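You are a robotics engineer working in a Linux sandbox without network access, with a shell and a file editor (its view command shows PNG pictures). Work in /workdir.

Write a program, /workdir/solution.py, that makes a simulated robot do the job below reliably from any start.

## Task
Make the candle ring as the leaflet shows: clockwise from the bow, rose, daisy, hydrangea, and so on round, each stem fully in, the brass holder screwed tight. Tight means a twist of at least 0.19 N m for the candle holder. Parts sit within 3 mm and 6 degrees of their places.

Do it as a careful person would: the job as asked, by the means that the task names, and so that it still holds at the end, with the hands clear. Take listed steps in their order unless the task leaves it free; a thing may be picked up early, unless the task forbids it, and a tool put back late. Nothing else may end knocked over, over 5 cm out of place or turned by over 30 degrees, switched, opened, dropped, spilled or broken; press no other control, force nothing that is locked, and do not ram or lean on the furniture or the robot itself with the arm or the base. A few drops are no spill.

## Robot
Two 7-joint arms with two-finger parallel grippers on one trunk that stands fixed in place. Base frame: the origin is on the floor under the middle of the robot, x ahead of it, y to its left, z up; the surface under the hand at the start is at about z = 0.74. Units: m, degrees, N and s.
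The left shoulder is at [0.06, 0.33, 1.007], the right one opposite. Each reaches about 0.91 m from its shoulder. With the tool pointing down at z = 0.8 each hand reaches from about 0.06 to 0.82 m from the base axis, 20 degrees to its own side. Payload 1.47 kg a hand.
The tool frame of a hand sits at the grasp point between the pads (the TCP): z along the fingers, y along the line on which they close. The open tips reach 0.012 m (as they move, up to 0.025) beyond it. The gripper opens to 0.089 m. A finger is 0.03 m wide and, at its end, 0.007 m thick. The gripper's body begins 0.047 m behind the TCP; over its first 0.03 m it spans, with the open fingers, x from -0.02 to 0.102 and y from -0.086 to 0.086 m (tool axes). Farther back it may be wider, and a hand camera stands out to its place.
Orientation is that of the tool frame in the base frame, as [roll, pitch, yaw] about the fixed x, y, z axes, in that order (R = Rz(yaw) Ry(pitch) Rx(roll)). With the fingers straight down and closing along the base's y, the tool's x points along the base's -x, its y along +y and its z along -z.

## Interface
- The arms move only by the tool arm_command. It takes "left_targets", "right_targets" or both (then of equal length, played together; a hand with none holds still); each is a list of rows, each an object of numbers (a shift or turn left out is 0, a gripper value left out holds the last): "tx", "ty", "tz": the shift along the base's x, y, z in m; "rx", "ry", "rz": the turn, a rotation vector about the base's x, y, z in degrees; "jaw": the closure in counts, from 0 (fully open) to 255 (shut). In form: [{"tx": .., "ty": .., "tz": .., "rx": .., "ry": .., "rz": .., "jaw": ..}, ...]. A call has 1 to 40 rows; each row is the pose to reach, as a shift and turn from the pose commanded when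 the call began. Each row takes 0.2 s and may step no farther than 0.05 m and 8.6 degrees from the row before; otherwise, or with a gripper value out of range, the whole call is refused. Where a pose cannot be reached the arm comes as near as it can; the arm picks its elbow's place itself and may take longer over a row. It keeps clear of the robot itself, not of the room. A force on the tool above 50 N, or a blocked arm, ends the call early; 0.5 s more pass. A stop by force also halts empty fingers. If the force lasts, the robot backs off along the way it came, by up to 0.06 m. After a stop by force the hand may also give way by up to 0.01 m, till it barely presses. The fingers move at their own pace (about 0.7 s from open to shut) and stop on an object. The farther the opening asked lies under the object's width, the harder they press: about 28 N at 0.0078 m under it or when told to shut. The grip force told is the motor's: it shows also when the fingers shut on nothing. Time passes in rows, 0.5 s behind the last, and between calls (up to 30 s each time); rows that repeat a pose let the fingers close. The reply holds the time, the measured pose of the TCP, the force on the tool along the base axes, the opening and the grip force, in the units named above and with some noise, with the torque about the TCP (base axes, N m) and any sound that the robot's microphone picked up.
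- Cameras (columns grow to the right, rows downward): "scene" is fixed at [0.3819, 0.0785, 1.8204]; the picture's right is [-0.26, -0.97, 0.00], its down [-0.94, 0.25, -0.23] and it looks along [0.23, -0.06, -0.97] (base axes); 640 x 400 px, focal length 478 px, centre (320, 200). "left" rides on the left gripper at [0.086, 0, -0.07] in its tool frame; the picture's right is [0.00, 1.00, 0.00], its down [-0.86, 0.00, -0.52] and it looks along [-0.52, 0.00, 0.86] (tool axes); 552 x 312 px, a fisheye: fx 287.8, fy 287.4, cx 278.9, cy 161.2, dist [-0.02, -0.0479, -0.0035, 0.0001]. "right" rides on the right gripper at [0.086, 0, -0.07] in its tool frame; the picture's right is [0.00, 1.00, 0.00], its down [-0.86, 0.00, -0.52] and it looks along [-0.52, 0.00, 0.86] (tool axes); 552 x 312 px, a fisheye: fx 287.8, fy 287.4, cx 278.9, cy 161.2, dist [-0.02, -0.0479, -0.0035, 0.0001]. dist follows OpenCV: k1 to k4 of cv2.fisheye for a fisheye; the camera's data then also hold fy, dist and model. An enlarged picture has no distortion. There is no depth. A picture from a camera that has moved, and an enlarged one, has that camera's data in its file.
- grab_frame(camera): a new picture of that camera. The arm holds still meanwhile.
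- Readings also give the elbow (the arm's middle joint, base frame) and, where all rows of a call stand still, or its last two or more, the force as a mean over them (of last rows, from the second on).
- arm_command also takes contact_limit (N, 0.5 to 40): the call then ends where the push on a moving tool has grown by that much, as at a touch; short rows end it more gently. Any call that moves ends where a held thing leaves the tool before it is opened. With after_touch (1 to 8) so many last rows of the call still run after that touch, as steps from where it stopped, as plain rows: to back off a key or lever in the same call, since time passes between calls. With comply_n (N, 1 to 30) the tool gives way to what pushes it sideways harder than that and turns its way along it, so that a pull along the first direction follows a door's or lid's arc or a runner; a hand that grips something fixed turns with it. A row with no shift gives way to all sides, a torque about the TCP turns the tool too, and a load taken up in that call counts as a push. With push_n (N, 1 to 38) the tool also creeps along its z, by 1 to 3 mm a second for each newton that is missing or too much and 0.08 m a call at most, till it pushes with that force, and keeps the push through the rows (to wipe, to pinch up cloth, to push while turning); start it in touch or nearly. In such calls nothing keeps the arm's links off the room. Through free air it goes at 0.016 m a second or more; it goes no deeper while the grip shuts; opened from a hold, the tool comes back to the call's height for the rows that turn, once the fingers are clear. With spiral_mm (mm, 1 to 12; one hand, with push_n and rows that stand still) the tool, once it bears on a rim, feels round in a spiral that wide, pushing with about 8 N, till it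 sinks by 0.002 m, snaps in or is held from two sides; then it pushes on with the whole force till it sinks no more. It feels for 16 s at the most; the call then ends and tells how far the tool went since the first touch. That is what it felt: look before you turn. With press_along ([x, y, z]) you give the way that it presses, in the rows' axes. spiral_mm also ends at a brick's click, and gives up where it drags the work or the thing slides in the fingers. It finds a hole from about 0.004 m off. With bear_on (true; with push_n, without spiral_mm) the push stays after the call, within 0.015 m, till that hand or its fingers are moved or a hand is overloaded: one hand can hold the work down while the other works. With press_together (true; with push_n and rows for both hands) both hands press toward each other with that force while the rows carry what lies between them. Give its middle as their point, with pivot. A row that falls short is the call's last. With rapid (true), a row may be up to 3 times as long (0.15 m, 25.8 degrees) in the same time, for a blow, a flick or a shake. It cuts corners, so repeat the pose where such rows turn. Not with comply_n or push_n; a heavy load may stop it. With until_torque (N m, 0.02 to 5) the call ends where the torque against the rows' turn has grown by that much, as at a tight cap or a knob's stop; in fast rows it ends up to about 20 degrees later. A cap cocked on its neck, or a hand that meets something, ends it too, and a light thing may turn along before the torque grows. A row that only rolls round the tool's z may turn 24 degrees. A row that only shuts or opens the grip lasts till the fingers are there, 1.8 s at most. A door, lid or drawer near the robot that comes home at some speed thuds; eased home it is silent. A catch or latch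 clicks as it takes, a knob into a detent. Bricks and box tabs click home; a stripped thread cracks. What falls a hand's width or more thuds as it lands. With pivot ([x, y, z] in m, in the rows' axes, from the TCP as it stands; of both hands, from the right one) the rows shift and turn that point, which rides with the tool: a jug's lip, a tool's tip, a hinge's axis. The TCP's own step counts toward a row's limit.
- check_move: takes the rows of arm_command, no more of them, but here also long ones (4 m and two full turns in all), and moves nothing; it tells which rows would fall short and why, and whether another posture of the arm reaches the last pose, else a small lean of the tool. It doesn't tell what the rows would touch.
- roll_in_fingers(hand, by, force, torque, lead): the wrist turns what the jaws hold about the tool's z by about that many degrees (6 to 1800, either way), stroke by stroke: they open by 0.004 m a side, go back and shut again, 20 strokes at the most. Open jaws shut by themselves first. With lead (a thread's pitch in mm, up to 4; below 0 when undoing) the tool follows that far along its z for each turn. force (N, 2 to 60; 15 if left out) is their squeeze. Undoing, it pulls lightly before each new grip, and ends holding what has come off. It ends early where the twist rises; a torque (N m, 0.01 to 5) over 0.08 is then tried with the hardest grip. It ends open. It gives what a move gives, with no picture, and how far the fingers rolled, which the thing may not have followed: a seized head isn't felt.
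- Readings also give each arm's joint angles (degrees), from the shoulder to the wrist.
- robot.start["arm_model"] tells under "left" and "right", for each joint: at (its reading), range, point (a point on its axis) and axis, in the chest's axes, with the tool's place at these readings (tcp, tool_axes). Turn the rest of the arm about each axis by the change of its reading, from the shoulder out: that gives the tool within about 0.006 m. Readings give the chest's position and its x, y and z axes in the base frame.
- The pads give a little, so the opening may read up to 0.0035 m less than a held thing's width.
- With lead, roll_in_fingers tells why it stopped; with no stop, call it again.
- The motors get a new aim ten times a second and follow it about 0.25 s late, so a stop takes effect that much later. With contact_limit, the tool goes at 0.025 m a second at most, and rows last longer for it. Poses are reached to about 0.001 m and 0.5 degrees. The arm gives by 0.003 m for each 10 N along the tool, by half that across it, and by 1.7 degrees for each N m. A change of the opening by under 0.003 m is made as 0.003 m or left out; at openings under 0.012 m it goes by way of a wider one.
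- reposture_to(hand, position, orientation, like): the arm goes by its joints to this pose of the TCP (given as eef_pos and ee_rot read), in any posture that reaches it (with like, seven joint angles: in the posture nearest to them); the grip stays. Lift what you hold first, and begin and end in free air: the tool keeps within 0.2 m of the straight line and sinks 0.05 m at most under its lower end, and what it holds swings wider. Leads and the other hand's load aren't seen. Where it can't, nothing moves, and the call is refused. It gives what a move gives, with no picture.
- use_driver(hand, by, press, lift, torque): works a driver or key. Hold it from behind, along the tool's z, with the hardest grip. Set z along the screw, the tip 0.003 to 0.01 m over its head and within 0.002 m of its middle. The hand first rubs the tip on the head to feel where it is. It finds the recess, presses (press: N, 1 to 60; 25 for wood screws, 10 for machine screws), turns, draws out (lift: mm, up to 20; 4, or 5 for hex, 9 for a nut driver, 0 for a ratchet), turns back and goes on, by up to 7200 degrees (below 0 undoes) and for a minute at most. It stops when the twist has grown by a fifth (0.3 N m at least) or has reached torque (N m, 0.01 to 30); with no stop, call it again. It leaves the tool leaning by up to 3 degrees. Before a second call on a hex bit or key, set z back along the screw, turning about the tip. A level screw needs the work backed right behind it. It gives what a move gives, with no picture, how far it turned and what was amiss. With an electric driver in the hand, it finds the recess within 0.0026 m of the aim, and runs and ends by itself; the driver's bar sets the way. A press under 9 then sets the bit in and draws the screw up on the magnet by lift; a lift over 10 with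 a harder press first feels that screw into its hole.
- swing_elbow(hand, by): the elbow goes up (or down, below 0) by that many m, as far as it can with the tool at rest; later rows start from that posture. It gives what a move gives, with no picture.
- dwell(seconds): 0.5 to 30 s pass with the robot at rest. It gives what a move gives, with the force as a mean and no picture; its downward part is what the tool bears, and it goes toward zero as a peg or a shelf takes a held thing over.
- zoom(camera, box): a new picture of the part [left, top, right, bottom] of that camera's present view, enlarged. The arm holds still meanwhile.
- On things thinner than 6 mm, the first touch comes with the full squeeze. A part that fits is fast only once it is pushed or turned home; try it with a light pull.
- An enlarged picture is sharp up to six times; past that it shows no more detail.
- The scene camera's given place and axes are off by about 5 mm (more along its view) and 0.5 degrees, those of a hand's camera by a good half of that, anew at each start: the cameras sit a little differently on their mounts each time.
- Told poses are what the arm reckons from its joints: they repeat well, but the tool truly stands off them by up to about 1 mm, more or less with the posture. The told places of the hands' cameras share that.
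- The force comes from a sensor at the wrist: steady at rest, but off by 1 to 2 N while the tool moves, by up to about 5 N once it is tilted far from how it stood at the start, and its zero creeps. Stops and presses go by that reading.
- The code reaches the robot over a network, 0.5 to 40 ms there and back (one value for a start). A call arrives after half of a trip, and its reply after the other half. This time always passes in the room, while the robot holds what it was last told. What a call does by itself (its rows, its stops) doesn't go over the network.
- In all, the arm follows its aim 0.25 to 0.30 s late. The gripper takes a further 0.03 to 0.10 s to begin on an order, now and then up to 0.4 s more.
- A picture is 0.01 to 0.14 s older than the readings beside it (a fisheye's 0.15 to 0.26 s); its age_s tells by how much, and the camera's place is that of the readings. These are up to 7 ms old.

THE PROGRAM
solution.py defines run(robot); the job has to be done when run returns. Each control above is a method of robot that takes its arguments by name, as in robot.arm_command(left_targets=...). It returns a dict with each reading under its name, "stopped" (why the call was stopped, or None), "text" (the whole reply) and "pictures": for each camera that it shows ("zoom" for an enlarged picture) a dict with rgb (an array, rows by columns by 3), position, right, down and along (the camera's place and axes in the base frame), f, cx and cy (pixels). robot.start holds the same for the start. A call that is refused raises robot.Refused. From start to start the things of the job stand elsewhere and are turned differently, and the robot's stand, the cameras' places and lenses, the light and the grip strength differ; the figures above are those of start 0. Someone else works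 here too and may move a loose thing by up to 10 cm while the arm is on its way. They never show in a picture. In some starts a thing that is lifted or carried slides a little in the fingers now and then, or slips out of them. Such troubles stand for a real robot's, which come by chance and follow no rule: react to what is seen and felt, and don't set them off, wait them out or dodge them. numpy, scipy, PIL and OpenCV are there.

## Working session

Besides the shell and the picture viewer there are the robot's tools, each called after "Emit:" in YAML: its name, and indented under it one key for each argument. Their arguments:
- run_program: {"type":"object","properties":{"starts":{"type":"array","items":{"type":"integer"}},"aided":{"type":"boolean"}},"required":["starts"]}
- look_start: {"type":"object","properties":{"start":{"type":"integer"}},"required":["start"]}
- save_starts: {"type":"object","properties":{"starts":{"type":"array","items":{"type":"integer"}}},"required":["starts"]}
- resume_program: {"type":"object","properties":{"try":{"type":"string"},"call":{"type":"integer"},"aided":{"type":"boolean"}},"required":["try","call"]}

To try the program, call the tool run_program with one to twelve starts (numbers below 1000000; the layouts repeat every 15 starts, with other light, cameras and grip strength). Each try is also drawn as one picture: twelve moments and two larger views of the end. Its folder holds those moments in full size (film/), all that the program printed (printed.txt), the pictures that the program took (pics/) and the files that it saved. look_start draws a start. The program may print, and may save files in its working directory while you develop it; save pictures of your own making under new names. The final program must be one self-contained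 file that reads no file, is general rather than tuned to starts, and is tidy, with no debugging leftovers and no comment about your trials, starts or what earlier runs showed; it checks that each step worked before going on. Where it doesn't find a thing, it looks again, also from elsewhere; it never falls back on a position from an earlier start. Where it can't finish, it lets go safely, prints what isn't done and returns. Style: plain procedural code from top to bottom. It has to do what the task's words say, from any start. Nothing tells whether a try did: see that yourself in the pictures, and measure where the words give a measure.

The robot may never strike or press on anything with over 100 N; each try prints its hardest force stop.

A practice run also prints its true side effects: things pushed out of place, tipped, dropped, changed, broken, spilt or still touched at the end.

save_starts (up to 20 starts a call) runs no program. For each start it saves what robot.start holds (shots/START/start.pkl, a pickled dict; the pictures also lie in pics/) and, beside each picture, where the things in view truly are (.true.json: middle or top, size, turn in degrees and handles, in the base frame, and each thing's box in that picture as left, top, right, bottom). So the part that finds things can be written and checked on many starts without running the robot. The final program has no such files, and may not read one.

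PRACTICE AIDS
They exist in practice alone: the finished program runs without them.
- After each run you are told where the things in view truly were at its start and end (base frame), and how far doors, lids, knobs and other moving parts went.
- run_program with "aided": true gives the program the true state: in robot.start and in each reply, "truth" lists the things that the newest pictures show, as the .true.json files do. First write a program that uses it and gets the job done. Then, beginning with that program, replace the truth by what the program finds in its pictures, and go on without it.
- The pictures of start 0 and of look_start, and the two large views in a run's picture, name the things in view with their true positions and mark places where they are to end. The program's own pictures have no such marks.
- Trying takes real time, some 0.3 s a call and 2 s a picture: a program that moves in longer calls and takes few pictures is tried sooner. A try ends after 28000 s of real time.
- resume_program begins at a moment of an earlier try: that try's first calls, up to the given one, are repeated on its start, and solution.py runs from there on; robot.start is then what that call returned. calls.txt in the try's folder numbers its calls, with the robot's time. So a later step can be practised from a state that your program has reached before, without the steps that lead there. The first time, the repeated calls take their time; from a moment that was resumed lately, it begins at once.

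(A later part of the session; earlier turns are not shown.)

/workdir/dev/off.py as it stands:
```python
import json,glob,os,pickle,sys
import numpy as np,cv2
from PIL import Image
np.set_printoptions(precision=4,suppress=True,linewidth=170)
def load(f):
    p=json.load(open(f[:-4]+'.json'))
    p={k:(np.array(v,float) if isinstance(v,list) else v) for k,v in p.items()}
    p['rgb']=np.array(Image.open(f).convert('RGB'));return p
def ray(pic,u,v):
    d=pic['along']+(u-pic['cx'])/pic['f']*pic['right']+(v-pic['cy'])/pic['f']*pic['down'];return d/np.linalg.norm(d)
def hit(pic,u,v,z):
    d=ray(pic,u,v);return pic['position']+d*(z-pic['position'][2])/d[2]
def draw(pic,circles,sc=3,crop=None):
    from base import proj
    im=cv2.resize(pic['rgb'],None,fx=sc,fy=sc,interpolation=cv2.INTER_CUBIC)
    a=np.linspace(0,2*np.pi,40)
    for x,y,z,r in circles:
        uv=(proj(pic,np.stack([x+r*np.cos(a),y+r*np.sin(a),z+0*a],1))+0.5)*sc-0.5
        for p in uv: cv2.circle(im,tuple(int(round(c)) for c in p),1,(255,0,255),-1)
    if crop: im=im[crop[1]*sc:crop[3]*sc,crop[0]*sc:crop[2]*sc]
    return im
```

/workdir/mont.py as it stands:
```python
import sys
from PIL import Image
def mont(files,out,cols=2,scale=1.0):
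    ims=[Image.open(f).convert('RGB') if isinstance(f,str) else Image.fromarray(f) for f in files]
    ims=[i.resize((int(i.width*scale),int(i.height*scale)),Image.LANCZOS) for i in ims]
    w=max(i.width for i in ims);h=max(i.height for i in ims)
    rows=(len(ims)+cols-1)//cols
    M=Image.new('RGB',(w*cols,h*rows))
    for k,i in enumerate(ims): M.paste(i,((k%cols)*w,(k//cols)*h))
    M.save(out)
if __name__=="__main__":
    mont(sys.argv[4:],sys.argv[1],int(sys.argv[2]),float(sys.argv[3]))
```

```bash
cd /workdir && cat src/c_see.py src/d_look.py
```

```text
# ---------------------------------------------------------------- pictures

def project(picture, points):
    """Pixel columns and rows of points given in the base frame."""
    offset = np.asarray(points, float) - picture["position"]
    x, y, z = (offset @ picture[axis] for axis in ("right", "down", "along"))
    if picture.get("model") == "fisheye":
        radius = np.hypot(x, y) + 1e-12
        angle = np.arctan2(radius, z)
        scale = angle * np.polyval([*picture["dist"][::-1], 1], angle ** 2) / radius
    else:
        scale = 1 / np.maximum(z, 1e-3)
    return np.stack([picture["cx"] + picture["f"] * scale * x,
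                     picture["cy"] + picture.get("fy", picture["f"]) * scale * y], -1)


def corrected(picture, error):
    """The picture with its camera shifted and turned by an error given in tool axes."""
    tool = picture["tool"]
    turn = Rotation.from_rotvec(tool @ error[3:]).as_matrix()
    axes = {axis: turn @ picture[axis] for axis in ("right", "down", "along")}
    return dict(picture, position=picture["position"] + tool @ error[:3], **axes)


def log_tones(picture):
    """Redness, blueness and lightness of each pixel, as logarithms."""
    logs = np.log(picture["rgb"].astype(np.float32) + 4)
    return np.dstack([logs[..., 0] - logs[..., 1], logs[..., 2] - logs[..., 1], logs.mean(-1)])


def table_tone(pictures):
    """The tone that the bare table has in these pictures of one camera."""
    tones = np.concatenate([log_tones(p)[::4, ::4].reshape(-1, 3) for p in pictures])
    beige = (abs(tones[:, 0] - 0.05) < 0.15) & (abs(tones[:, 1] + 0.17) < 0.15) & (tones[:, 2] > 4)
    return np.median(tones[beige], axis=0)


def ramp(values, zero, one):
    return np.clip((values - zero) / (one - zero), 0, 1)


def materials(picture):
    """How much each pixel looks like each material, judged against the table's tone."""
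    red, blue, light = np.moveaxis(log_tones(picture) - picture["table"], -1, 0)
    return dict(
        red=ramp(red, 0.45, 0.9) * ramp(blue, -0.2, 0.0),
        blue=ramp(blue, 0.28, 0.45) * ramp(red, 0.1, 0.0),
        gold=ramp(blue, -0.12, -0.3) * ramp(red, 0.0, 0.06),
        pink=ramp(red, 0.025, 0.09) * ramp(abs(blue - 0.05), 0.1, 0.06) * ramp(red, 0.45, 0.3),
        petal=ramp(blue, 0.005, 0.04) * ramp(blue, 0.17, 0.13) * ramp(abs(red + 0.02), 0.08, 0.05),
        wax=ramp(abs(blue + 0.015), 0.06, 0.035) * ramp(abs(red), 0.05, 0.025),
        moss=ramp(red, -0.1, -0.18) * ramp(blue, -0.05, -0.15),
        slate=ramp(abs(blue - 0.19), 0.12, 0.07) * ramp(light, -0.45, -0.6),
        paper=ramp(blue, 0.03, 0.07) * ramp(blue, 0.25, 0.2) * ramp(light, -0.65, -0.5),
        brass=np.maximum(picture["rgb"] @ [1.5, -0.75, -0.5], 0),
        light=light)


def make_grid(low, high, cell):
    """A level grid of points; the first index runs along x and the second along y."""
    axes = [np.arange(a, b + cell / 2, cell) for a, b in zip(low, high)]
    return dict(points=np.dstack(np.meshgrid(*axes, indexing="ij")), cell=cell)


def grid_around(centre, half, cell):
    return make_grid(np.subtract(centre[:2], half), np.add(centre[:2], half), cell)


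def plan_view(picture, grid):
    """A function that gives the map of a material on the grid at a height."""
    layers = materials(picture)
    layers["seen"] = clear_pixels(picture)
    pixels = {}

    def layer(name, height):
        if height not in pixels:
            level = np.full(grid["points"].shape[:2], height)
            pixels[height] = project(picture, np.dstack([grid["points"], level])).astype(np.float32)
        return cv2.remap(layers[name].astype(np.float32), pixels[height], None, cv2.INTER_LINEAR)
    return layer


def clear_pixels(picture):
    """The pixels that lie within the lens's circle and beside the shut fingers."""
    if picture.get("model") != "fisheye":
        return np.ones(picture["rgb"].shape[:2])
    rows, columns = np.indices(picture["rgb"].shape[:2])
    across = abs(columns - picture["cx"]) / picture["f"]
    down = (rows - picture["cy"]) / picture["f"]
    fingers = (down > 0.09) & (across < 0.07 + 0.5 * down)
    return ~fingers & (np.hypot(across, down) < 0.9)


def band(values, grid, inner, outer):
    """The mean of a map over a circular band round each of its points."""
    reach = int(np.ceil(outer / grid["cell"])) + 1
    radius = np.hypot(*np.mgrid[-reach:reach + 1, -reach:reach + 1])
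    kernel = np.clip(outer / grid["cell"] - radius + 0.5, 0, 1)
    if inner:
        kernel -= np.clip(inner / grid["cell"] - radius + 0.5, 0, 1)
    return cv2.filter2D(values, -1, kernel / kernel.sum(), borderType=cv2.BORDER_REPLICATE)


def likeness(kind, layer, grid, foot=TABLE):
    """For each point of the grid, how well an upright part of this kind fits there (up to 1)."""
    def mean(name, height, inner, outer):
        return band(layer(name, round(foot + height, 4)), grid, inner, outer)

    if kind == "rose":
        return mean("red", 0.038, 0, 0.013)
    if kind == "hydrangea":
        return mean("blue", 0.038, 0, 0.013)
    if kind == "bow":
        return mean("gold", 0.038, 0, 0.013) - mean("gold", 0.038, 0.021, 0.026)
    if kind == "daisy":
        return np.minimum(mean("gold", 0.044, 0, 0.005), 1.2 * mean("petal", 0.044, 0.009, 0.013))
    if kind == "holder":
        return 2 * mean("gold", 0.024, 0, 0.026) - 1
    if kind == "candle":
        edge = mean("light", 0.058, 0.007, 0.014) - mean("light", 0.058, 0.018, 0.023)
        flame = ramp(mean("gold", 0.066, 0, 0.005), 0, 0.18)
        wax = ramp(mean("wax", 0.058, 0.008, 0.014), 0.5, 0.9)
        return flame * wax * (0.55 + 0.45 * ramp(edge, 0, 0.12))
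    walls = [mean("pink", height, 0.019, 0.024) for height in (0.01, 0.044, 0.08)]
    rim = mean("pink", 0.088, 0.021, 0.0237) - mean("pink", 0.088, 0.0245, 0.027)
    return np.maximum(np.min(walls, axis=0), rim)


def peaks(score, grid, least, apart):
    """The local maxima of a map as (score, point), best first."""
    score, found = score.copy(), []
    while score.max() > least:
        index = np.unravel_index(score.argmax(), score.shape)
        point = grid["points"][index]
        distance = np.linalg.norm(grid["points"] - point, axis=-1)
        weight = np.where(distance < apart / 3, np.maximum(score - 0.85 * score[index], 0), 0)
        found.append((score[index], np.tensordot(weight, grid["points"], 2) / weight.sum()))
        score[distance < apart] = 0
    return found


# ---------------------------------------------------------------- the table as a whole

def merge_views(pictures, grid):
    """Maps of every kind of part and of the fixtures, the steepest views counting most."""
    sums, weights = {}, 1e-4
    for picture in pictures:
        layer = plan_view(picture, grid)
        off_axis = np.linalg.norm(grid["points"] - picture["position"][:2], axis=-1)
        seen = ramp(band(layer("seen", 0.778), grid, 0, 0.024), 0.8, 1)
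        weight = seen * np.cos(np.arctan2(off_axis, picture["position"][2] - 0.778)) ** 8
        maps = {kind: likeness(kind, layer, grid) for kind in PARTS}
        maps.update(moss=layer("moss", RING_TOP), slate=layer("slate", TABLE + 0.018),
                    paper=layer("paper", TABLE + 0.005))
        for name, values in maps.items():
            sums[name] = sums.get(name, 0) + weight * values
        weights = weights + weight
    return {name: (values / weights).astype(np.float32) for name, values in sums.items()}


def find_leaflet(paper, grid):
    """The middle of the leaflet's foot and the level direction in which it leans back."""
    size = int(0.26 / grid["cell"])
    x, y = np.mgrid[-size // 2:size // 2 + 1, -size:size + 1] * grid["cell"]
    x = x - x.mean()
    best = (0.0, None)
    for angle in np.radians(np.arange(-24, 25, 1.5)):
        depth, across = x * np.cos(angle) + y * np.sin(angle), y * np.cos(angle) - x * np.sin(angle)
        face = (abs(depth - 0.008) < 0.008) & (abs(across) < LEAFLET_HALF_WIDTH)
        around = (abs(depth) < 0.016) & (abs(across) < LEAFLET_HALF_WIDTH + 0.03) & ~face
        score = cv2.filter2D(paper, -1, (face / face.sum() - around / face.sum()).astype(np.float32))
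        score[grid["points"][..., 0] > 1.0] = 0
        if score.max() > best[0]:
            foot = grid["points"][np.unravel_index(score.argmax(), score.shape)]
            best = (score.max(), dict(foot=foot, back=np.array([np.cos(angle), np.sin(angle)])))
    return best[1] if best[0] > 0.3 else None


def leaflet_distance(points):
    """How far points lie outside the wedge that the leaflet fills."""
    leaflet = state["leaflet"]
    if leaflet is None:
        return np.ones(points.shape[:-1])
    offset = points[..., :2] - leaflet["foot"]
    depth, across = offset @ leaflet["back"], offset @ (leaflet["back"][::-1] * [-1, 1])
    face = (points[..., 2] - TABLE) * np.sin(LEAFLET_LEAN) - depth * np.cos(LEAFLET_LEAN)
    return np.max([face, abs(across) - LEAFLET_HALF_WIDTH, points[..., 2] - LEAFLET_TOP], axis=0)


def list_things(maps, grid, least):
    """The upright parts that the maps show off the ring and within reach."""
    points = grid["points"]
    free = np.min([np.linalg.norm(points - shoulder(hand)[:2], axis=-1) for hand in HANDS], axis=0) < 0.91
    free &= leaflet_distance(np.dstack([points, np.full(points.shape[:2], TABLE)])) > 0.005
    free &= np.linalg.norm(points - ring_point(None), axis=-1) > RING_RADIUS + 0.008
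    things = []
    for kind in ("holder", "rose", "hydrangea", "bow", "daisy", "chimney", "candle"):
        wanted = len(dict(STEPS).get(kind, [None])) - sum(kind == done for done, _ in state["fitted"])
        for _, point in peaks(maps[kind] * free, grid, least, 0.03)[:wanted]:
            things.append(dict(kind=kind, at=point))
            free &= np.linalg.norm(points - point, axis=-1) > PARTS[kind]["width"] / 2 + 0.011
    return things


def snap(hand, point=None, half=None):
    """A picture from this hand: the whole view, or a part enlarged that far round a point."""
    extra = dict(hand=hand, tool=Rotation.from_euler("xyz", reading(hand, "ee_rot"), degrees=True).as_matrix())
    if point is None:
        picture = state["robot"].grab_frame(camera=hand)["pictures"][hand]
    else:
        lens = state["robot"].start["pictures"][hand]
        x, y, z = (point - reading(hand, "eef_pos")) @ extra["tool"] - CAMERA_IN_TOOL
        rows, columns = lens["rgb"].shape[:2]
        size = lens["f"] * np.arctan2(half, np.linalg.norm([x, y, z])) * np.array([1, rows / columns])
        middle = [lens["cx"] + lens["f"] * np.arctan2(y, np.hypot(x, z)),
                  lens["cy"] + lens["f"] * (np.arctan2(-x, z) - np.radians(CAMERA_DOWN))]
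        middle = np.clip(middle, size, np.array([columns, rows]) - size)
        box = [*map(float, middle - size), *map(float, middle + size)]
        picture = state["robot"].zoom(camera=hand, box=box)["pictures"]["zoom"]
    picture = {name: np.array(value) if isinstance(value, list) else value for name, value in picture.items()}
    return corrected(dict(picture, table=state["table"].get(hand), **extra), state["error"][hand])


def camera_pose(at, height, yaw):
    """The tool pose from which the camera looks straight down on a point."""
    pose = np.array([*at, height, yaw, CAMERA_DOWN])
    pose[:3] -= tool_axes(pose) @ CAMERA_IN_TOOL
    return pose


def look_down(hand, at, yaw, half, hang=0.03):
    """An enlarged picture from straight above a point, or from as near to that as can be."""
    height = max(1.0, safe_height(hang) + 0.104)
    points = hand_points(0.03, 0.07)
    inward = (shoulder(hand)[:2] - at) / np.linalg.norm(shoulder(hand)[:2] - at)
    poses = (camera_pose(at + inward * back, height, turn) for back in np.arange(0, 0.4, 0.01)
             for turn in sorted(YAWS, key=lambda turn: abs(turn - yaw)))
    pose = next(pose for pose in poses
                if spare_reach(hand, pose) > 0.012 and clearance(pose, points, np.zeros((0, 4))) > 0.01)
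    travel(hand, pose, hang, rest=2)
    return snap(hand, np.array([*at, RING_TOP]), half)


def overview():
    """Pictures of the whole table, from both hands."""
    pictures = []
    for hand in HANDS:
        park(hand)
    for x, y in ((0.44, 0.16), (0.72, 0.16), (0.76, 0.4), (0.46, 0.4)):
        play({hand: interpolate(state["aim"][hand], [camera_pose((x, y * SIDE[hand]), 1.16, 0)] * 3, 0.045)
              for hand in HANDS}, gap=0)
        pictures += [snap(hand) for hand in HANDS]
    return pictures


def survey():
    """Finds the leaflet, the ring, the racks and the loose parts."""
    pictures = overview()
    for hand in HANDS:
        if hand not in state["table"]:
            state["table"][hand] = table_tone([p for p in pictures if p["hand"] == hand])
    pictures = [dict(p, table=state["table"][p["hand"]]) for p in pictures]
    grid = make_grid((0.26, -0.64), (1.06, 0.64), 0.002)
    maps = merge_views(pictures, grid)
    state["leaflet"] = find_leaflet(maps["paper"], grid) or state["leaflet"]
    moss = band(maps["moss"], grid, 0.06, RING_RADIUS) - band(maps["moss"], grid, 0, 0.05)
    rings = peaks(moss * band(maps["slate"], grid, 0.03, 0.05), grid, 0.08, 0.2)
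    if not rings:
        return False
    state["ring"] = dict(centre=rings[0][1], angle=state["ring"]["angle"] if state["ring"] else np.pi)
    coarse = grid["points"][::5, ::5]
    state["racks"] = coarse[(maps["slate"][::5, ::5] > 0.5)
                            & (np.linalg.norm(coarse - ring_point(None), axis=-1) > RING_RADIUS)]
    state["things"] = list_things(maps, grid, 0.35)
    return True


# ---------------------------------------------------------------- the ring

def eyelet_likeness(layer, grid):
    """How well a hole's brass eyelet fits at each point of the grid."""
    reach = int(round(0.008 / grid["cell"]))
    radius = np.hypot(*np.mgrid[-reach:reach + 1, -reach:reach + 1]) * grid["cell"]
    pattern = np.clip((0.0014 - abs(radius - 0.0057)) / grid["cell"] + 0.5, 0, 1).astype(np.float32)
    brass = cv2.copyMakeBorder(layer("brass", RING_TOP), *[reach] * 4, cv2.BORDER_REPLICATE)
    return cv2.matchTemplate(brass, pattern, cv2.TM_CCOEFF_NORMED)


def read_ring(picture):
    """Fits the ring to a picture. Returns where each hole, or the pick in it, is seen."""
    ring, fitted = state["ring"], {place: kind for kind, place in state["fitted"] if place is not None}
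    grid = grid_around(ring["centre"], 0.126, 0.0006)
    layer = plan_view(picture, grid)
    maps = {kind: likeness(kind, layer, grid, PICK["seat"]) for kind in set(fitted.values())}
    maps[None] = eyelet_likeness(layer, grid)
    wide = {kind: cv2.dilate(np.maximum(values, 0) ** 2, np.ones((5, 5))) for kind, values in maps.items()}
    middle, span = len(grid["points"]) // 2, 25
    best = (-1, None)
    for turn in np.arange(-180, 180) if fitted else np.arange(-14, 15):
        angles = ring["angle"] + np.radians(turn) - np.arange(HOLES) * 2 * np.pi / HOLES
        cells = middle + np.round(HOLE_CIRCLE / grid["cell"] * np.c_[np.cos(angles), np.sin(angles)]).astype(int)
        score = sum(wide[fitted.get(place)][i - span:i + span + 1, j - span:j + span + 1]
                    for place, (i, j) in enumerate(cells)) - 0.002 * abs(turn)
        if score.max() > best[0]:
            best = (score.max(), cells + np.unravel_index(score.argmax(), score.shape) - span)
    seen = {}
    for place, (i, j) in enumerate(best[1]):
        window = np.s_[i - 12:i + 13, j - 12:j + 13]
        found = peaks(maps[fitted.get(place)][window], dict(points=grid["points"][window]), 0.55, 0.03)
        if found and np.linalg.norm(found[0][1] - grid["points"][i, j]) < 0.0045:
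            seen[place] = found[0][1]
    if len(seen) < 6:
        return {}
    spokes = np.exp(-2j * np.pi * np.array(list(seen)) / HOLES)
    points = np.array(list(seen.values())) @ [1, 1j]
    centre, first = np.linalg.lstsq(np.c_[np.ones(len(spokes)), spokes], points, rcond=None)[0]
    state["ring"] = dict(centre=np.array([centre.real, centre.imag]), angle=np.angle(first))
    return seen


def calibrate(hand):
    """Finds how the camera sits on its mount, from views of the ring's eyelets at several yaws."""
    use(hand)
    views = []
    for turn in (-80, -30, 30, 80):
        centre = ring_point(None)
        inward = (shoulder(hand)[:2] - centre) / np.linalg.norm(shoulder(hand)[:2] - centre)
        poses = (camera_pose(centre + inward * back, 1.02, bearing(hand, centre) + turn)
                 for back in np.arange(0, 0.3, 0.01))
        travel(hand, next(pose for pose in poses if spare_reach(hand, pose) > 0.02), rest=2)
        picture = snap(hand, np.array([*centre, RING_TOP]), 0.14)
        seen = read_ring(picture)
        if seen:
            views.append((picture, np.array(list(seen)),
                          project(picture, [[*point, RING_TOP] for point in seen.values()])))

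    def misfit(values):
        parts = [values[3:] / [0.003, 0.003, 0.003, 0.005, 0.005, 0.005]]
        for picture, places, pixels in views:
            angles = values[2] - places * 2 * np.pi / HOLES
            points = [*values[:2], RING_TOP] + HOLE_CIRCLE * np.c_[np.cos(angles), np.sin(angles), 0 * angles]
            parts.append((project(corrected(picture, values[3:]), points) - pixels).ravel() / 2)
        return np.concatenate(parts)

    if len(views) < 3:
        return False
    guess = [*ring_point(None), state["ring"]["angle"], 0, 0, 0, 0, 0, 0]
    values = least_squares(misfit, guess, x_scale=0.001).x
    state["ring"] = dict(centre=values[:2], angle=values[2])
    state["error"][hand] = state["error"][hand] + values[3:]
    return True
```

```bash
cd /workdir && cat src/e_work.py src/z_dev.py; cat dev/rec.py
```

```text
# ---------------------------------------------------------------- taking and placing

def hang_of(kind):
    """How far a held part may reach below the TCP."""
    return PARTS[kind]["grip"] + 0.03


def best_grip(job, at, foot, slack, but=None):
    """The grip pose with the most room at the job's tilt, or None."""
    costs = yaw_costs(job["hand"], job["kind"], at, foot, job["tilt"], slack, obstacles(but))
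    return grip_pose(job["kind"], at, foot, YAWS[costs.argmin()], job["tilt"]) if costs.min() < np.inf else None


def locate(picture, kind, near, foot=TABLE):
    """The middle of an upright part of this kind that is seen from above near a point, or None."""
    grid = grid_around(near, 0.06, 0.0005)
    layer = plan_view(picture, grid)
    score = likeness(kind, layer, grid, foot) * (np.linalg.norm(grid["points"] - near, axis=-1) < 0.024)
    found = peaks(score, grid, 0.4, 0.04)
    if not found or np.linalg.norm(found[0][1] - near) > 0.016:
        return None
    point = found[0][1]
    if kind != "chimney":
        material, height, radius = MARKS[kind]
        mark = cv2.morphologyEx(layer(material, foot + height), cv2.MORPH_CLOSE,
                                cv2.getStructuringElement(cv2.MORPH_ELLIPSE, (17, 17)))
        for _ in range(3):
            weight = mark * (np.linalg.norm(grid["points"] - point, axis=-1) < radius)
            point = np.tensordot(weight, grid["points"], 2) / weight.sum()
    return point


def still_there(picture, kind, at):
    """Whether the picture shows the part upright at this point."""
    grid = grid_around(at, 0.035, 0.001)
    score = likeness(kind, plan_view(picture, grid), grid)
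    note('score', kind, score[np.linalg.norm(grid["points"] - at, axis=-1) < 0.003].max())
    return score[np.linalg.norm(grid["points"] - at, axis=-1) < 0.003].max() > 0.3


def has_strangers(picture, at):
    """Whether the picture shows a part near this point where none is known to stand."""
    grid = grid_around(at, 0.12, 0.002)
    layer = plan_view(picture, grid)
    things = list_things({kind: likeness(kind, layer, grid) for kind in PARTS}, grid, 0.65)
    return any(all(np.linalg.norm(thing["at"] - known["at"]) > 0.018 for known in state["things"])
               for thing in things if np.linalg.norm(thing["at"] - at) < 0.1)


def take(job):
    """Picks up the job's part. Returns whether the hand holds it."""
    hand, kind, thing = job["hand"], job["kind"], job["thing"]
    width = PARTS[kind]["width"]
    use(hand)
    grip = best_grip(job, thing["at"], TABLE, OPEN_TO_TAKE, thing)
    set_gap(hand, width + OPEN_TO_TAKE)
    picture = look_down(hand, thing["at"], grip[3], 0.12)
    at = locate(picture, kind, thing["at"])
    note('close', job, at)
    if at is None or has_strangers(picture, at):
        return False
    thing["at"] = at
    grip = best_grip(job, at, TABLE, OPEN_TO_TAKE, thing)
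    if grip is None:
        return False
    above = raised(grip, PARTS[kind]["height"] - PARTS[kind]["grip"] + 0.015)
    if travel(hand, above, rest=1):
        return False
    if not still_there(snap(hand, np.array([*at, TABLE + PARTS[kind]["grip"]]), 0.07), kind, at):
        return False
    settle_at(hand, above)
    if not move(hand, grip, step=0.012) and abs(set_gap(hand, 0) - width) < 0.004:
        state["things"] = [other for other in state["things"] if other is not thing]
        note('grip', job, snap(hand, np.array([*at, TABLE + PARTS[kind]["grip"]]), 0.05))
        return True
    set_gap(hand, width + OPEN_TO_TAKE)
    move(hand, above)
    return False


def lower_into(hand, seated):
    """Lowers the load until it bears; returns how high above its seat it stays."""
    move(hand, raised(seated, -0.004), contact_limit=5)
    note('touch', hand, seated)
    if measured_pose(hand)[2] - seated[2] > 0.0018:
        play({hand: [state["aim"][hand]] * 3}, push_n=9, spiral_mm=4, press_along=[0, 0, -1])
        note('spiral', hand, seated)
    return measured_pose(hand)[2] - seated[2]


def put(job):
    """Sets the held part into its place and lets go. Returns whether it went in."""
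    hand, kind, place = job["hand"], job["kind"], job["place"]
    part, hang = PARTS[kind], hang_of(kind)
    seated = best_grip(job, ring_point(place), part["seat"], OPEN_TO_LEAVE)
    seen = read_ring(look_down(hand, ring_point(place), seated[3], 0.15 if place is None else 0.2, hang))
    if not seen:
        survey()
        use(hand)
        seen = read_ring(look_down(hand, ring_point(place), seated[3], 0.15 if place is None else 0.2, hang))
    at = seen.get(place, ring_point(place))
    note('ring', job, seen, at)
    seated = best_grip(job, at, part["seat"], OPEN_TO_LEAVE)
    above = raised(seated, part["rim"] - part["seat"] + 0.008)
    travel(hand, above, hang, step=0.03)
    settle_at(hand, above)
    note('held', job, snap(hand, np.array([*at, part["rim"] + 0.008 + part["grip"]]), 0.05))
    high = lower_into(hand, raised(seated, 0.004 * (kind == 'holder')))
    set_gap(hand, part["width"] + OPEN_TO_LEAVE)
    move(hand, raised(state["aim"][hand], part["height"] - part["grip"] + 0.015), step=0.015)
    state["fitted"].append((kind, place))
    seen = read_ring(look_down(hand, ring_point(place), seated[3], 0.15 if place is None else 0.2))
    note('after', job, seen, high)
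    return True


def twist(hand, samples=4):
    """The mean torque with which the hand is held back in turning clockwise."""
    torques = []
    for _ in range(samples):
        state["reply"] = state["robot"].dwell(seconds=0.5)
        torques.append(reading(hand, "torque")[2])
    return np.mean(torques)


def screw_holder():
    """Turns the holder down its stud stroke by stroke. Returns whether it is tight."""
    part, centre = PARTS["holder"], ring_point(None)
    around = obstacles()
    around = around[np.linalg.norm(around[:, :2] - centre, axis=1) > 0.01]
    ways = [(hand, tilt, YAWS[yaw_costs(hand, "holder", centre, part["seat"], tilt, 0.01, around) < np.inf])
            for hand in HANDS for tilt in TILTS[:4]]
    hand, tilt, yaws = max(ways, key=lambda way: min(len(way[2]), 36) - 0.5 * way[1])
    first, last = min(yaws.max(), yaws.mean() + 105), max(yaws.min(), yaws.mean() - 105)

    def arc(start, end, turn):
        count = int(np.ceil(abs(end - start) / turn))
        return [grip_pose("holder", centre, part["seat"], yaw, tilt)
                for yaw in np.linspace(start, end, count + 1)[1:]]

    use(hand)
    set_gap(hand, part["width"] + 0.012)
    travel(hand, raised(grip_pose("holder", centre, part["seat"], first, tilt), 0.03))
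    move(hand, grip_pose("holder", centre, part["seat"], first, tilt), step=0.012)
    turned, torque = 0.0, 0.0
    while turned < 2400:
        set_gap(hand, 0)
        stop = play({hand: arc(first, last, 8)}, until_torque=0.08)
        turned += first - state["aim"][hand][3]
        note('stroke', hand, turned, stop)
        set_gap(hand, part["width"] + 0.009)
        play({hand: arc(state["aim"][hand][3], first, 8)})
        if not stop:
            continue
        zero = twist(hand)
        set_gap(hand, 0)
        for pose in arc(first, first - 48, 3):
            play({hand: [pose]})
            torque = twist(hand, 3) - zero
            note('creep', hand, torque)
            if torque > 0.26:
                break
        turned += first - pose[3]
        set_gap(hand, part["width"] + 0.009)
        if torque > 0.26:
            break
        play({hand: arc(state["aim"][hand][3], first, 8)})
    move(hand, raised(state["aim"][hand], 0.04), step=0.015)
    read_ring(look_down(hand, centre, state["aim"][hand][3], 0.15))
    return torque > 0.26


def fit(kind, places):
    """Brings parts of one kind into these places. Returns whether all are in."""
    for _ in range(len(places) + 2):
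        left = [place for place in places if (kind, place) not in state["fitted"]]
        if not left:
            return True
        job = choose_job(kind, left)
        note('job', job)
        if not (job and job["cost"] < 1e4 and take(job) and put(job)):
            survey()
            note('survey')
    return all((kind, place) in state["fitted"] for place in places)


def run(robot):
    state.clear()
    state.update(robot=robot, reply=robot.start, table={}, error={hand: np.zeros(6) for hand in HANDS},
                 leaflet=None, ring=None, racks=[], things=[], fitted=[])
    state["aim"] = {hand: measured_pose(hand) for hand in HANDS}
    for hand in HANDS:
        if abs(state["aim"][hand][3]) > 120:
            state["aim"][hand][3] = state["aim"][hand][3] % 360 - 360 * (state["reply"][hand + "_joint angles"][6] > 0)
    survey()
    note('survey')
    for hand in HANDS:
        calibrate(hand)
        note('cal', hand)
    fit("holder", [None])
    screw_holder()
    for kind, places in (*STEPS, ("candle", [None]), ("chimney", [None])):
        fit(kind, places)
    for hand in HANDS:
        park(hand)


import time as _time
NM={'battery candle':'candle','candle chimney':'chimney','candle holder':'holder'}
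D=dict(truth=[],log=open('log.txt','w'))
def out(*a,loud=False):
    t=' '.join(str(x) for x in a); D['log'].write('%.0f #%d '%(state['reply']['time_s'],D.get('n',0))+t+'\n'); D['log'].flush()
    if loud: print(t)
def mm(v): return '['+' '.join('%.1f'%x for x in np.atleast_1d(v)*1000)+']'
def tru(kind,p):
    T=[t for t in D['truth'] if NM.get(t['name'],t['name'].split()[0])==kind]
    return min(T,key=lambda t:np.linalg.norm(np.array(t['centre'][:2])-p[:2])) if T else None
def err(kind,p):
    t=None if p is None else tru(kind,p)
    return 'n/a' if t is None else mm(p-t['centre'][:2])+' tilt %s foot %s'%(t['tilt'],t['foot_top_z'][0])
import pickle as _pk, copy as _cp
REC=open('rec.pkl','wb'); _snap=snap
def snap(hand,*a,**k):
    p=_snap(hand,*a,**k); D['n']=D.get('n',-1)+1
    D['rec']=dict(n=D['n'],pic={x:y for x,y in p.items() if x!='rgb'},truth=D['truth'],pose=measured_pose(hand),gap=float(reading(hand,'finger_gap')),job=_cp.deepcopy(D.get('job')),time=state['reply']['time_s'],
        state=_cp.deepcopy({x:state[x] for x in ('ring','fitted','things','leaflet')}))
    return p
def note(tag,*a):
    if tag=='job': D['job']=a[0]
    if D.get('rec') and tag not in ('job','survey'):
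        _pk.dump(dict(D.pop('rec'),tag=tag),REC); REC.flush()
    D['rec']=None
    if tag=='survey':
        out('survey',len(state['things']),' '.join(t['kind'][:2] for t in state['things']),mm(state['ring']['centre']))
    elif tag=='cal': out('cal',a[0],mm(state['error'][a[0]]),err('moss',ring_point(None)),np.degrees(state['ring']['angle']))
    elif tag=='job':
        j=a[0]; out('JOB',j and (j['kind'],j['place'],j['hand'],j['tilt'],round(j['cost']),mm(j['thing']['at'])))
    elif tag in('close','hover'): out(' ',tag,a[0]['kind'],None if a[1] is None else mm(a[1]-a[0]['thing']['at']),'err',err(a[0]['kind'],a[1]))
    elif tag in('grip','held'):
        j=a[0]; h=j['hand']; p=measured_pose(h); t=tru(j['kind'],p)
        n=grip_pose(j['kind'],(0,0),0,p[3],p[4]); foot=p[:3]-n[:3]; s='n/a'
        if t:
            d=np.array(t['centre'])-foot-[0,0,PARTS[j['kind']]['height']/2]
            s=mm(d@Rotation.from_euler('z',p[3],degrees=True).as_matrix())+' tilt %s'%t['tilt']
        out(' ',tag,j['kind'],'inhand',s,'gap',reading(h,'finger_gap'),'yaw %.0f'%p[3],'track',mm((p-state['aim'][h])[:3]))
    elif tag=='ring': out('  ring',len(a[1]),a[0]['place'] in a[1],mm(a[2]-ring_point(a[0]['place'])),err('moss',ring_point(None)),'%.1f'%np.degrees(state['ring']['angle']))
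    elif tag in('touch','spiral'): out(' ',tag,mm((measured_pose(a[0])-a[1])[:3]),reading(a[0],'force'),(state['reply']['stopped'] or '')[:70])
    elif tag=='after':
        j=a[0]; out('  after',len(a[1]),mm(a[1][j['place']]-ring_point(j['place'])) if j['place'] in a[1] else None,'high',mm(a[2]),err(j['kind'],ring_point(j['place'])),'ring',err('moss',ring_point(None)))
    elif tag=='stroke': out('  stroke %.0f'%a[1],reading(a[0],'force'),reading(a[0],'torque'),(a[2] or '')[:60])
    elif tag=='creep': out('  creep %.3f'%a[1],reading(a[0],'force'))
    else: out(' ',tag,*a)
class Spy:
    def __init__(s,r): s.r=r; s.start=r.start; s.Refused=r.Refused; s.n=0
    def __getattr__(s,name):
        def f(**k):
            r=getattr(s.r,name)(**k); s.n+=1
            if 'truth' in r and r.get('pictures'): D['truth']=r['truth']
            st=r.get('stopped')
            if st and not ('contact_limit' in k and 'force on the tool changed' in st) and 'torque grew' not in st and 'spiral_mm' not in k: out('STOP',s.n,name,st[:150])
            for key in r:
                if 'sound' in key or 'hear' in key: out('SOUND',s.n,r[key])
            return r
        return f
_run=run
def run(robot):
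    t=_time.process_time()
    try: _run(Spy(robot))
    except Exception:
        import traceback; tb=traceback.format_exc(); out(tb); print('CRASH',tb[-150:])
    print('cpu %.0f'%(_time.process_time()-t),'fitted',len(state['fitted']))
from off import *
sys.path.insert(0,'.')
from mont import mont
G=globals()
def src(*names):
    exec(''.join(open(f'src/{n}.py').read() for n in names),G)
src(*sorted(os.path.basename(f)[:-3] for f in glob.glob('src/[a-y]_*.py')))
def note(*a): pass
NM={'battery candle':'candle','candle chimney':'chimney','candle holder':'holder'}
def recs(pat,tags=None,kinds=None):
    for d in sorted(glob.glob('runs/'+pat)):
        if not os.path.exists(d+'/rec.pkl'): continue
        F=sorted((f for f in glob.glob(d+'/pics/*.png') if not os.path.basename(f).startswith('000')),key=lambda f:int(os.path.basename(f).split('_')[0]))
        f=open(d+'/rec.pkl','rb')
        while True:
            try: r=pickle.load(f)
            except EOFError: break
            if tags and r['tag'] not in tags: continue
            if kinds and not (r['job'] and r['job']['kind'] in kinds): continue
            r['run']=d[5:]; r['file']=F[r['n']]
            r['pic']['rgb']=np.array(Image.open(r['file']).convert('RGB'))
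            yield r
def tru(r,kind,p):
    T=[t for t in r['truth'] if NM.get(t['name'],t['name'].split()[0])==kind]
    return min(T,key=lambda t:np.linalg.norm(np.array(t['centre'][:2])-p[:2])) if T else None
def files(run):
    return sorted((f for f in glob.glob('runs/'+run+'/pics/*.png') if not os.path.basename(f).startswith('000')),key=lambda f:int(os.path.basename(f).split('_')[0]))
if __name__=='__main__':
    F=files(sys.argv[1]); mont([F[int(i)] for i in sys.argv[4:]],'pics/a.png',int(sys.argv[2]),float(sys.argv[3]))
```

```bash
cd /workdir && ls runs | tail -12; grep -h -E "STOP|SOUND|spiral|survey|CRASH|cal " runs/015_*/log.txt | cut -c1-200 | head -80
```

```text
014_start3
014_start4
014_start5
014_start6
015_start0
015_start10
015_start11
015_start4
015_start6
015_start7
015_start8
015_start9
26 #7 survey 16 ho ro ro ro ro hy hy hy hy bo da da da da ch ca [656.1 36.5]
44 #11 cal left [-0.8 0.9 -0.4 -0.9 0.4 -0.6] [1.2 -0.3] tilt 0 foot 0.74 -178.52535614743903
62 #15 cal right [-2.8 2.7 1.8 -1.6 -1.1 -0.9] [-0.6 -0.1] tilt 0 foot 0.74 -178.2260493970041
312 #39   spiral [-0.7 -1.4 -0.6] [-0.1 -1.3  1.2] stopped in row 3 (right hand): it sank and bears again, or is held fro
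600 #105   spiral [-2.0 2.3 -0.1] [ 1.1 -0.1  0. ] stopped in row 3 (left hand): it sank and bears again, or is held from
25 #7 survey 16 ho ro ro ro ro hy hy hy hy bo da da da da ch ca [660.4 72.0]
44 #11 cal left [-1.9 1.5 5.2 -1.6 0.3 -1.3] [1.5 0.5] tilt 0 foot 0.74 179.75617269794816
62 #15 cal right [1.6 0.8 -3.2 2.5 -0.1 -1.7] [-1.1 1.8] tilt 0 foot 0.74 -179.7005518622477
90 #25 survey 16 ho ro ro ro ro hy hy hy hy bo da da da da ch ca [660.2 72.6]
323 #43   spiral [-1.3 -1.8 -0.3] [ 1.6 -1.  -0.2] stopped in row 3 (right hand): it sank and bears again, or is held fro
420 #67   spiral [-1.0 -0.8 0.4] [ 0.2 -1.   0.6] stopped in row 3 (right hand): it sank and bears again, or is held fro
642 #115   spiral [-3.2 -0.3 4.1] [10.1  2.2  6.9] 
684 #121   spiral [-4.3 0.6 11.2] [-1.  -0.5  7.7] 
22 #7 survey 16 ho ro ro ro ro hy hy hy hy bo da da da da ch ca [662.4 26.3]
41 #11 cal left [-0.1 -0.6 -0.1 0.3 -0.5 0.3] [-0.2 -1.8] tilt 0 foot 0.74 173.76470590592726
58 #15 cal right [1.1 4.3 -0.4 -1.3 1.2 -1.4] [-0.8 -0.1] tilt 0 foot 0.74 173.72069973811787
279 #27   spiral [-2.1 3.2 2.5] [0.2 0.6 0.8] stopped in row 3 (left hand): it sank and bears again, or is held from
314 #35 SOUND 177 thud, thud, thud
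331 #44 survey 13 ro ro ro hy hy hy hy da da da da ch ca [661.1 24.6]
365 #54 survey 13 ro ro ro hy hy hy hy da da da da ch ca [661.2 24.7]
402 #64 survey 13 ro ro ro hy hy hy hy da da da da ch ca [661.2 24.4]
438 #74 survey 13 ro ro ro hy hy hy hy da da da da ch ca [661.0 24.8]
473 #84 survey 13 ro ro ro hy hy hy hy da da da da ch ca [661.2 24.8]
610 #113   spiral [-2.6 -2.9 -0.9] [-0.2 -0.1  1.4] stopped in row 3 (right hand): it sank and bears again, or is held fro
689 #131   spiral [-0.8 0.2 -2.0] [-0.3  0.2  0.8] stopped in row 3 (left hand): it sank and bears again, or is held from
23 #7 survey 16 ho ro ro ro ro hy hy hy hy bo da da da da ch ca [666.1 66.9]
42 #11 cal left [0.3 0.2 -1.1 -0.4 -0.5 -0.2] [-0.3 1.4] tilt 0 foot 0.74 -177.26416332219705
60 #15 cal right [-1.5 2.8 4.3 -1.7 1.9 -2.4] [-0.4 -1.7] tilt 0 foot 0.74 -177.11968470567464
83 #25 survey 16 ho ro ro ro ro hy hy hy hy bo da da da da ch ca [666.4 64.0]
120 #30   spiral [-1.8 3.5 -0.6] [0.5 0.4 1.3] stopped in row 3 (right hand): it sank and bears again, or is held fro
375 #55   spiral [-2.1 0.4 -0.6] [-1.4  0.2 -0.4] stopped in row 3 (left hand): it sank and bears again, or is held from
406 #61   spiral [-1.4 -0.7 0.4] [0.3 0.8 0.9] stopped in row 3 (right hand): it sank and bears again, or is held fro
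540 #91   spiral [-0.6 -0.7 -0.7] [-0.7 -0.2  0.7] stopped in row 3 (left hand): it sank and bears again, or is held from
23 #7 survey 16 ho ro ro ro ro hy hy hy hy bo da da da da ch ca [669.0 19.8]
42 #11 cal left [-2.9 -1.7 -3.2 1.2 -2.3 0.9] [0.1 -0.5] tilt 0 foot 0.74 -174.11705593130338
59 #15 cal right [1.0 -1.6 0.1 0.9 0.6 0.9] [0.3 0.7] tilt 0 foot 0.74 -174.35966508441317
92 #20   spiral [1.2 1.5 0.1] [ 0.1 -0.7  0.8] stopped in row 3 (left hand): it sank and bears again, or is held from
262 #27   spiral [-0.3 0.5 0.3] [ 0.  -0.4  0.6] stopped in row 3 (left hand): it sank and bears again, or is held from
349 #45   spiral [-0.3 -1.3 -0.5] [-0.8  0.2  0.1] stopped in row 3 (right hand): it sank and bears again, or is held fro
377 #51   spiral [-0.9 0.3 -0.1] [ 0.2 -0.9  1.7] stopped in row 3 (left hand): it sank and bears again, or is held from
453 #69   spiral [-2.9 0.8 -1.1] [ 0.7 -0.8  1.4] stopped in row 3 (left hand): it sank and bears again, or is held from
484 #75   spiral [-3.1 -2.8 -0.7] [-0.5  0.2  0.3] stopped in row 3 (right hand): it sank and bears again, or is held fro
648 #111   spiral [-3.6 0.4 0.3] [0.1 0.4 0.1] stopped in row 3 (right hand): it sank and bears again, or is held fro
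24 #7 survey 16 ho ro ro ro ro hy hy hy hy bo da da da da ch ca [682.0 -72.5]
44 #11 cal left [-1.0 1.6 -2.9 -1.4 -2.1 -1.1] [0.6 0.2] tilt 0 foot 0.74 179.35457624434392
60 #15 cal right [1.0 1.5 2.4 -0.4 1.8 -0.3] [0.1 -1.9] tilt 0 foot 0.74 179.1219218316922
97 #20   spiral [-0.6 1.4 2.7] [0.6 0.8 5.9] 
415 #51   spiral [-5.0 0.9 0.4] [-1.9  0.6  0.9] stopped in row 3 (left hand): it sank and bears again, or is held from
632 #99   spiral [-3.5 0.2 2.3] [0.9 0.  0.5] stopped in row 3 (left hand): it sank and bears again, or is held from
664 #105   spiral [3.7 -5.8 1.7] [ 0.7 -0.2  1.2] stopped in row 3 (left hand): it sank and bears again, or is held from
698 #111   spiral [-1.7 3.5 -0.3] [-0.1 -0.8  0.7] stopped in row 3 (right hand): it sank and bears again, or is held fro
24 #7 survey 16 ho ro ro ro ro hy hy hy hy bo da da da da ch ca [662.3 -78.8]
43 #11 cal left [-1.7 1.4 5.2 -1.4 -0.2 -1.4] [1.0 0.7] tilt 0 foot 0.74 180.12315055748587
61 #15 cal right [-3.7 -0.5 3.3 1.1 -1.1 0.8] [0.7 -0.2] tilt 0 foot 0.74 -179.94867132959396
92 #20   spiral [-1.9 1.4 -0.6] [-0.1  0.   0.5] stopped in row 3 (right hand): it sank and bears again, or is held fro
410 #51   spiral [-5.4 4.9 -0.3] [ 0.2 -2.3  5.5] 
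669 #105   spiral [-0.3 -2.1 -0.1] [-0.4  4.4  7.8] 
702 #111   spiral [-1.5 1.9 0.1] [ 0.2 -0.2  1.1] stopped in row 3 (right hand): it sank and bears again, or is held fro
23 #7 survey 16 ho ro ro ro ro hy hy hy hy bo da da da da ch ca [682.3 -37.1]
42 #11 cal left [0.3 -0.7 4.6 -1.2 1.9 1.1] [0.7 -0.7] tilt 0 foot 0.74 177.06370884762285
60 #15 cal right [2.9 0.4 -0.8 -0.1 2.0 0.0] [0.1 0.6] tilt 0 foot 0.74 176.69347073589017
397 #39   spiral [-0.3 0.9 -0.2] [-0.4 -0.2  0.1] stopped in row 3 (left hand): it sank and bears again, or is held from
736 #111   spiral [-4.2 0.4 0.2] [ 0.6 -0.4  1.8] stopped in row 3 (right hand): it sank and bears again, or is held fro
```

```bash
cd /workdir && head -60 runs/015_start4/log.txt | cut -c1-170
```

```text
23 #7 survey 16 ho ro ro ro ro hy hy hy hy bo da da da da ch ca [666.1 66.9]
42 #11 cal left [0.3 0.2 -1.1 -0.4 -0.5 -0.2] [-0.3 1.4] tilt 0 foot 0.74 -177.26416332219705
60 #15 cal right [-1.5 2.8 4.3 -1.7 1.9 -2.4] [-0.4 -1.7] tilt 0 foot 0.74 -177.11968470567464
60 #15 JOB ('holder', None, 'right', 15, 11, '[795.7 -281.6]')
66 #16   close holder [1.7 -4.9] err n/a
68 #17   score holder -0.63376486
83 #25 survey 16 ho ro ro ro ro hy hy hy hy bo da da da da ch ca [666.4 64.0]
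83 #25 JOB ('holder', None, 'right', 22, 15, '[833.5 -320.7]')
98 #26   close holder [0.4 -0.6] err n/a
99 #27   score holder 0.99998593
102 #28   grip holder inhand n/a gap 0.055 yaw -0 track [-0.1 0.4 -0.3]
106 #29   ring 8 False [0.0 0.0] [1.2 -4.0] tilt 0 foot 0.74 -177.2
108 #30   held holder inhand n/a gap 0.055 yaw 30 track [-0.0 0.1 0.7]
109 #30   touch [0.5 0.4 2.7] [0.9 1.  0.1] stopped in row 1 (right hand): the force on the tool changed by as muc
120 #30   spiral [-1.8 3.5 -0.6] [0.5 0.4 1.3] stopped in row 3 (right hand): it sank and bears again, or is held fro
123 #31   after 11 None high [-0.6] n/a ring [-0.7 -1.3] tilt 0 foot 0.74
145 #31   stroke 210 [-0.5  4.5  1.9] [ 0.1  -0.14  0.01] 
161 #31   stroke 420 [-0.1  3.9  0. ] [ 0.11 -0.1   0.01] 
180 #31   stroke 630 [1.1 2.6 0.3] [ 0.18  0.19 -0.02] 
196 #31   stroke 840 [1.5 3.2 0. ] [ 0.13 -0.12  0.02] 
213 #31   stroke 1050 [-0.3  4.2  0. ] [ 0.11 -0.09  0.01] 
232 #31   stroke 1260 [ 1.   2.6 -0.1] [ 0.16 -0.11  0.02] 
249 #31   stroke 1415 [-0.8  0.6  0.2] [0.02 0.08 0.  ] stopped in row 20 (left hand): the torque grew by the amount
264 #31   creep 0.112 [0.  0.1 0. ]
268 #31   creep 0.118 [-0.3  0.1  0. ]
272 #31   creep 0.192 [-0.6 -0.2  0.2]
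276 #31   creep 0.208 [-0.4  0.   0.1]
279 #31   creep 0.262 [-0.1  0.   0.3]
284 #32 JOB ('bow', 0, 'left', 0, 2, '[481.2 227.3]')
289 #33   close bow [-0.1 -0.6] err [0.0 0.7] tilt 0 foot 0.74
291 #34   score bow 0.99824977
294 #35   grip bow inhand [1.5 0.1 0.7] tilt 0 gap 0.0312 yaw -54 track [-0.0 0.5 -0.2]
297 #36   ring 13 True [0.0 0.1] [-0.2 1.4] tilt 0 foot 0.74 -177.4
301 #37   held bow inhand [0.8 0.0 0.3] tilt 0 gap 0.0312 yaw -30 track [0.4 -0.0 -0.8]
303 #37   touch [-0.6 -0.1 -0.5] [-0.8 -0.8  0.7] stopped in row 1 (left hand): the force on the tool changed by as much
307 #38   after 13 [0.4 0.2] high [-0.5] [-0.1 1.4] tilt 0 foot 0.753 ring [-0.2 1.3] tilt 0 foot 0.74
307 #38 JOB ('rose', 4, 'left', 0, 1, '[505.8 -30.2]')
311 #39   close rose [-0.9 -0.0] err [-1.1 -0.3] tilt 0 foot 0.74
313 #40   score rose 0.9999981
318 #41   grip rose inhand [0.7 -0.6 1.2] tilt 0 gap 0.0312 yaw -36 track [0.8 0.2 -0.7]
321 #42   ring 11 True [-0.4 0.1] [0.1 1.1] tilt 0 foot 0.74 -177.6
323 #43   held rose inhand [0.7 -0.7 1.3] tilt 0 gap 0.0312 yaw -18 track [-0.0 0.2 0.3]
325 #43   touch [-0.1 -0.7 -1.0] [-0.3 -0.5  0.3] stopped in row 1 (left hand): the force on the tool changed by as much
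329 #44   after 11 [-0.5 -1.3] high [-1.0] [-0.3 1.5] tilt 0 foot 0.753 ring [-0.0 1.0] tilt 0 foot 0.74
329 #44 JOB ('rose', 1, 'left', 0, 3, '[705.2 491.9]')
334 #45   close rose [-0.9 -1.1] err [-0.8 -0.2] tilt 0 foot 0.74
337 #46   score rose 0.9999912
341 #47   grip rose inhand [0.7 -0.5 0.8] tilt 0 gap 0.0312 yaw 12 track [-0.0 -0.5 -0.3]
345 #48   ring 13 True [-0.4 -0.2] [-0.1 1.2] tilt 0 foot 0.74 -177.5
349 #49   held rose inhand [1.5 0.1 -0.1] tilt 0 gap 0.0312 yaw -84 track [-0.2 -1.2 0.5]
351 #49   touch [0.1 -0.8 -0.5] [0.2 0.6 0.4] stopped in row 1 (left hand): the force on the tool changed by as much
355 #50   after 13 [-1.3 -1.0] high [-0.5] [0.5 1.5] tilt 0 foot 0.753 ring [0.1 1.0] tilt 0 foot 0.74
355 #50 JOB ('rose', 7, 'left', 36, 23, '[853.5 448.8]')
360 #51   close rose [-2.3 -1.5] err [-1.8 0.3] tilt 0 foot 0.74
361 #52   score rose 0.995674
364 #53   grip rose inhand [3.1 0.2 0.8] tilt 1 gap 0.0312 yaw -12 track [-0.3 0.2 -0.3]
368 #54   ring 8 True [-0.2 0.0] [-0.6 -0.2] tilt 0 foot 0.74 -177.5
370 #55   held rose inhand [2.9 -0.4 0.2] tilt 1 gap 0.0312 yaw -24 track [-0.1 0.0 -0.7]
372 #55   touch [-0.2 0.2 17.2] [-1.2  0.1 -1. ] stopped in row 1 (left hand): the force on the tool changed by as much
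375 #55   spiral [-2.1 0.4 -0.6] [-1.4  0.2 -0.4] stopped in row 3 (left hand): it sank and bears again, or is held from
```

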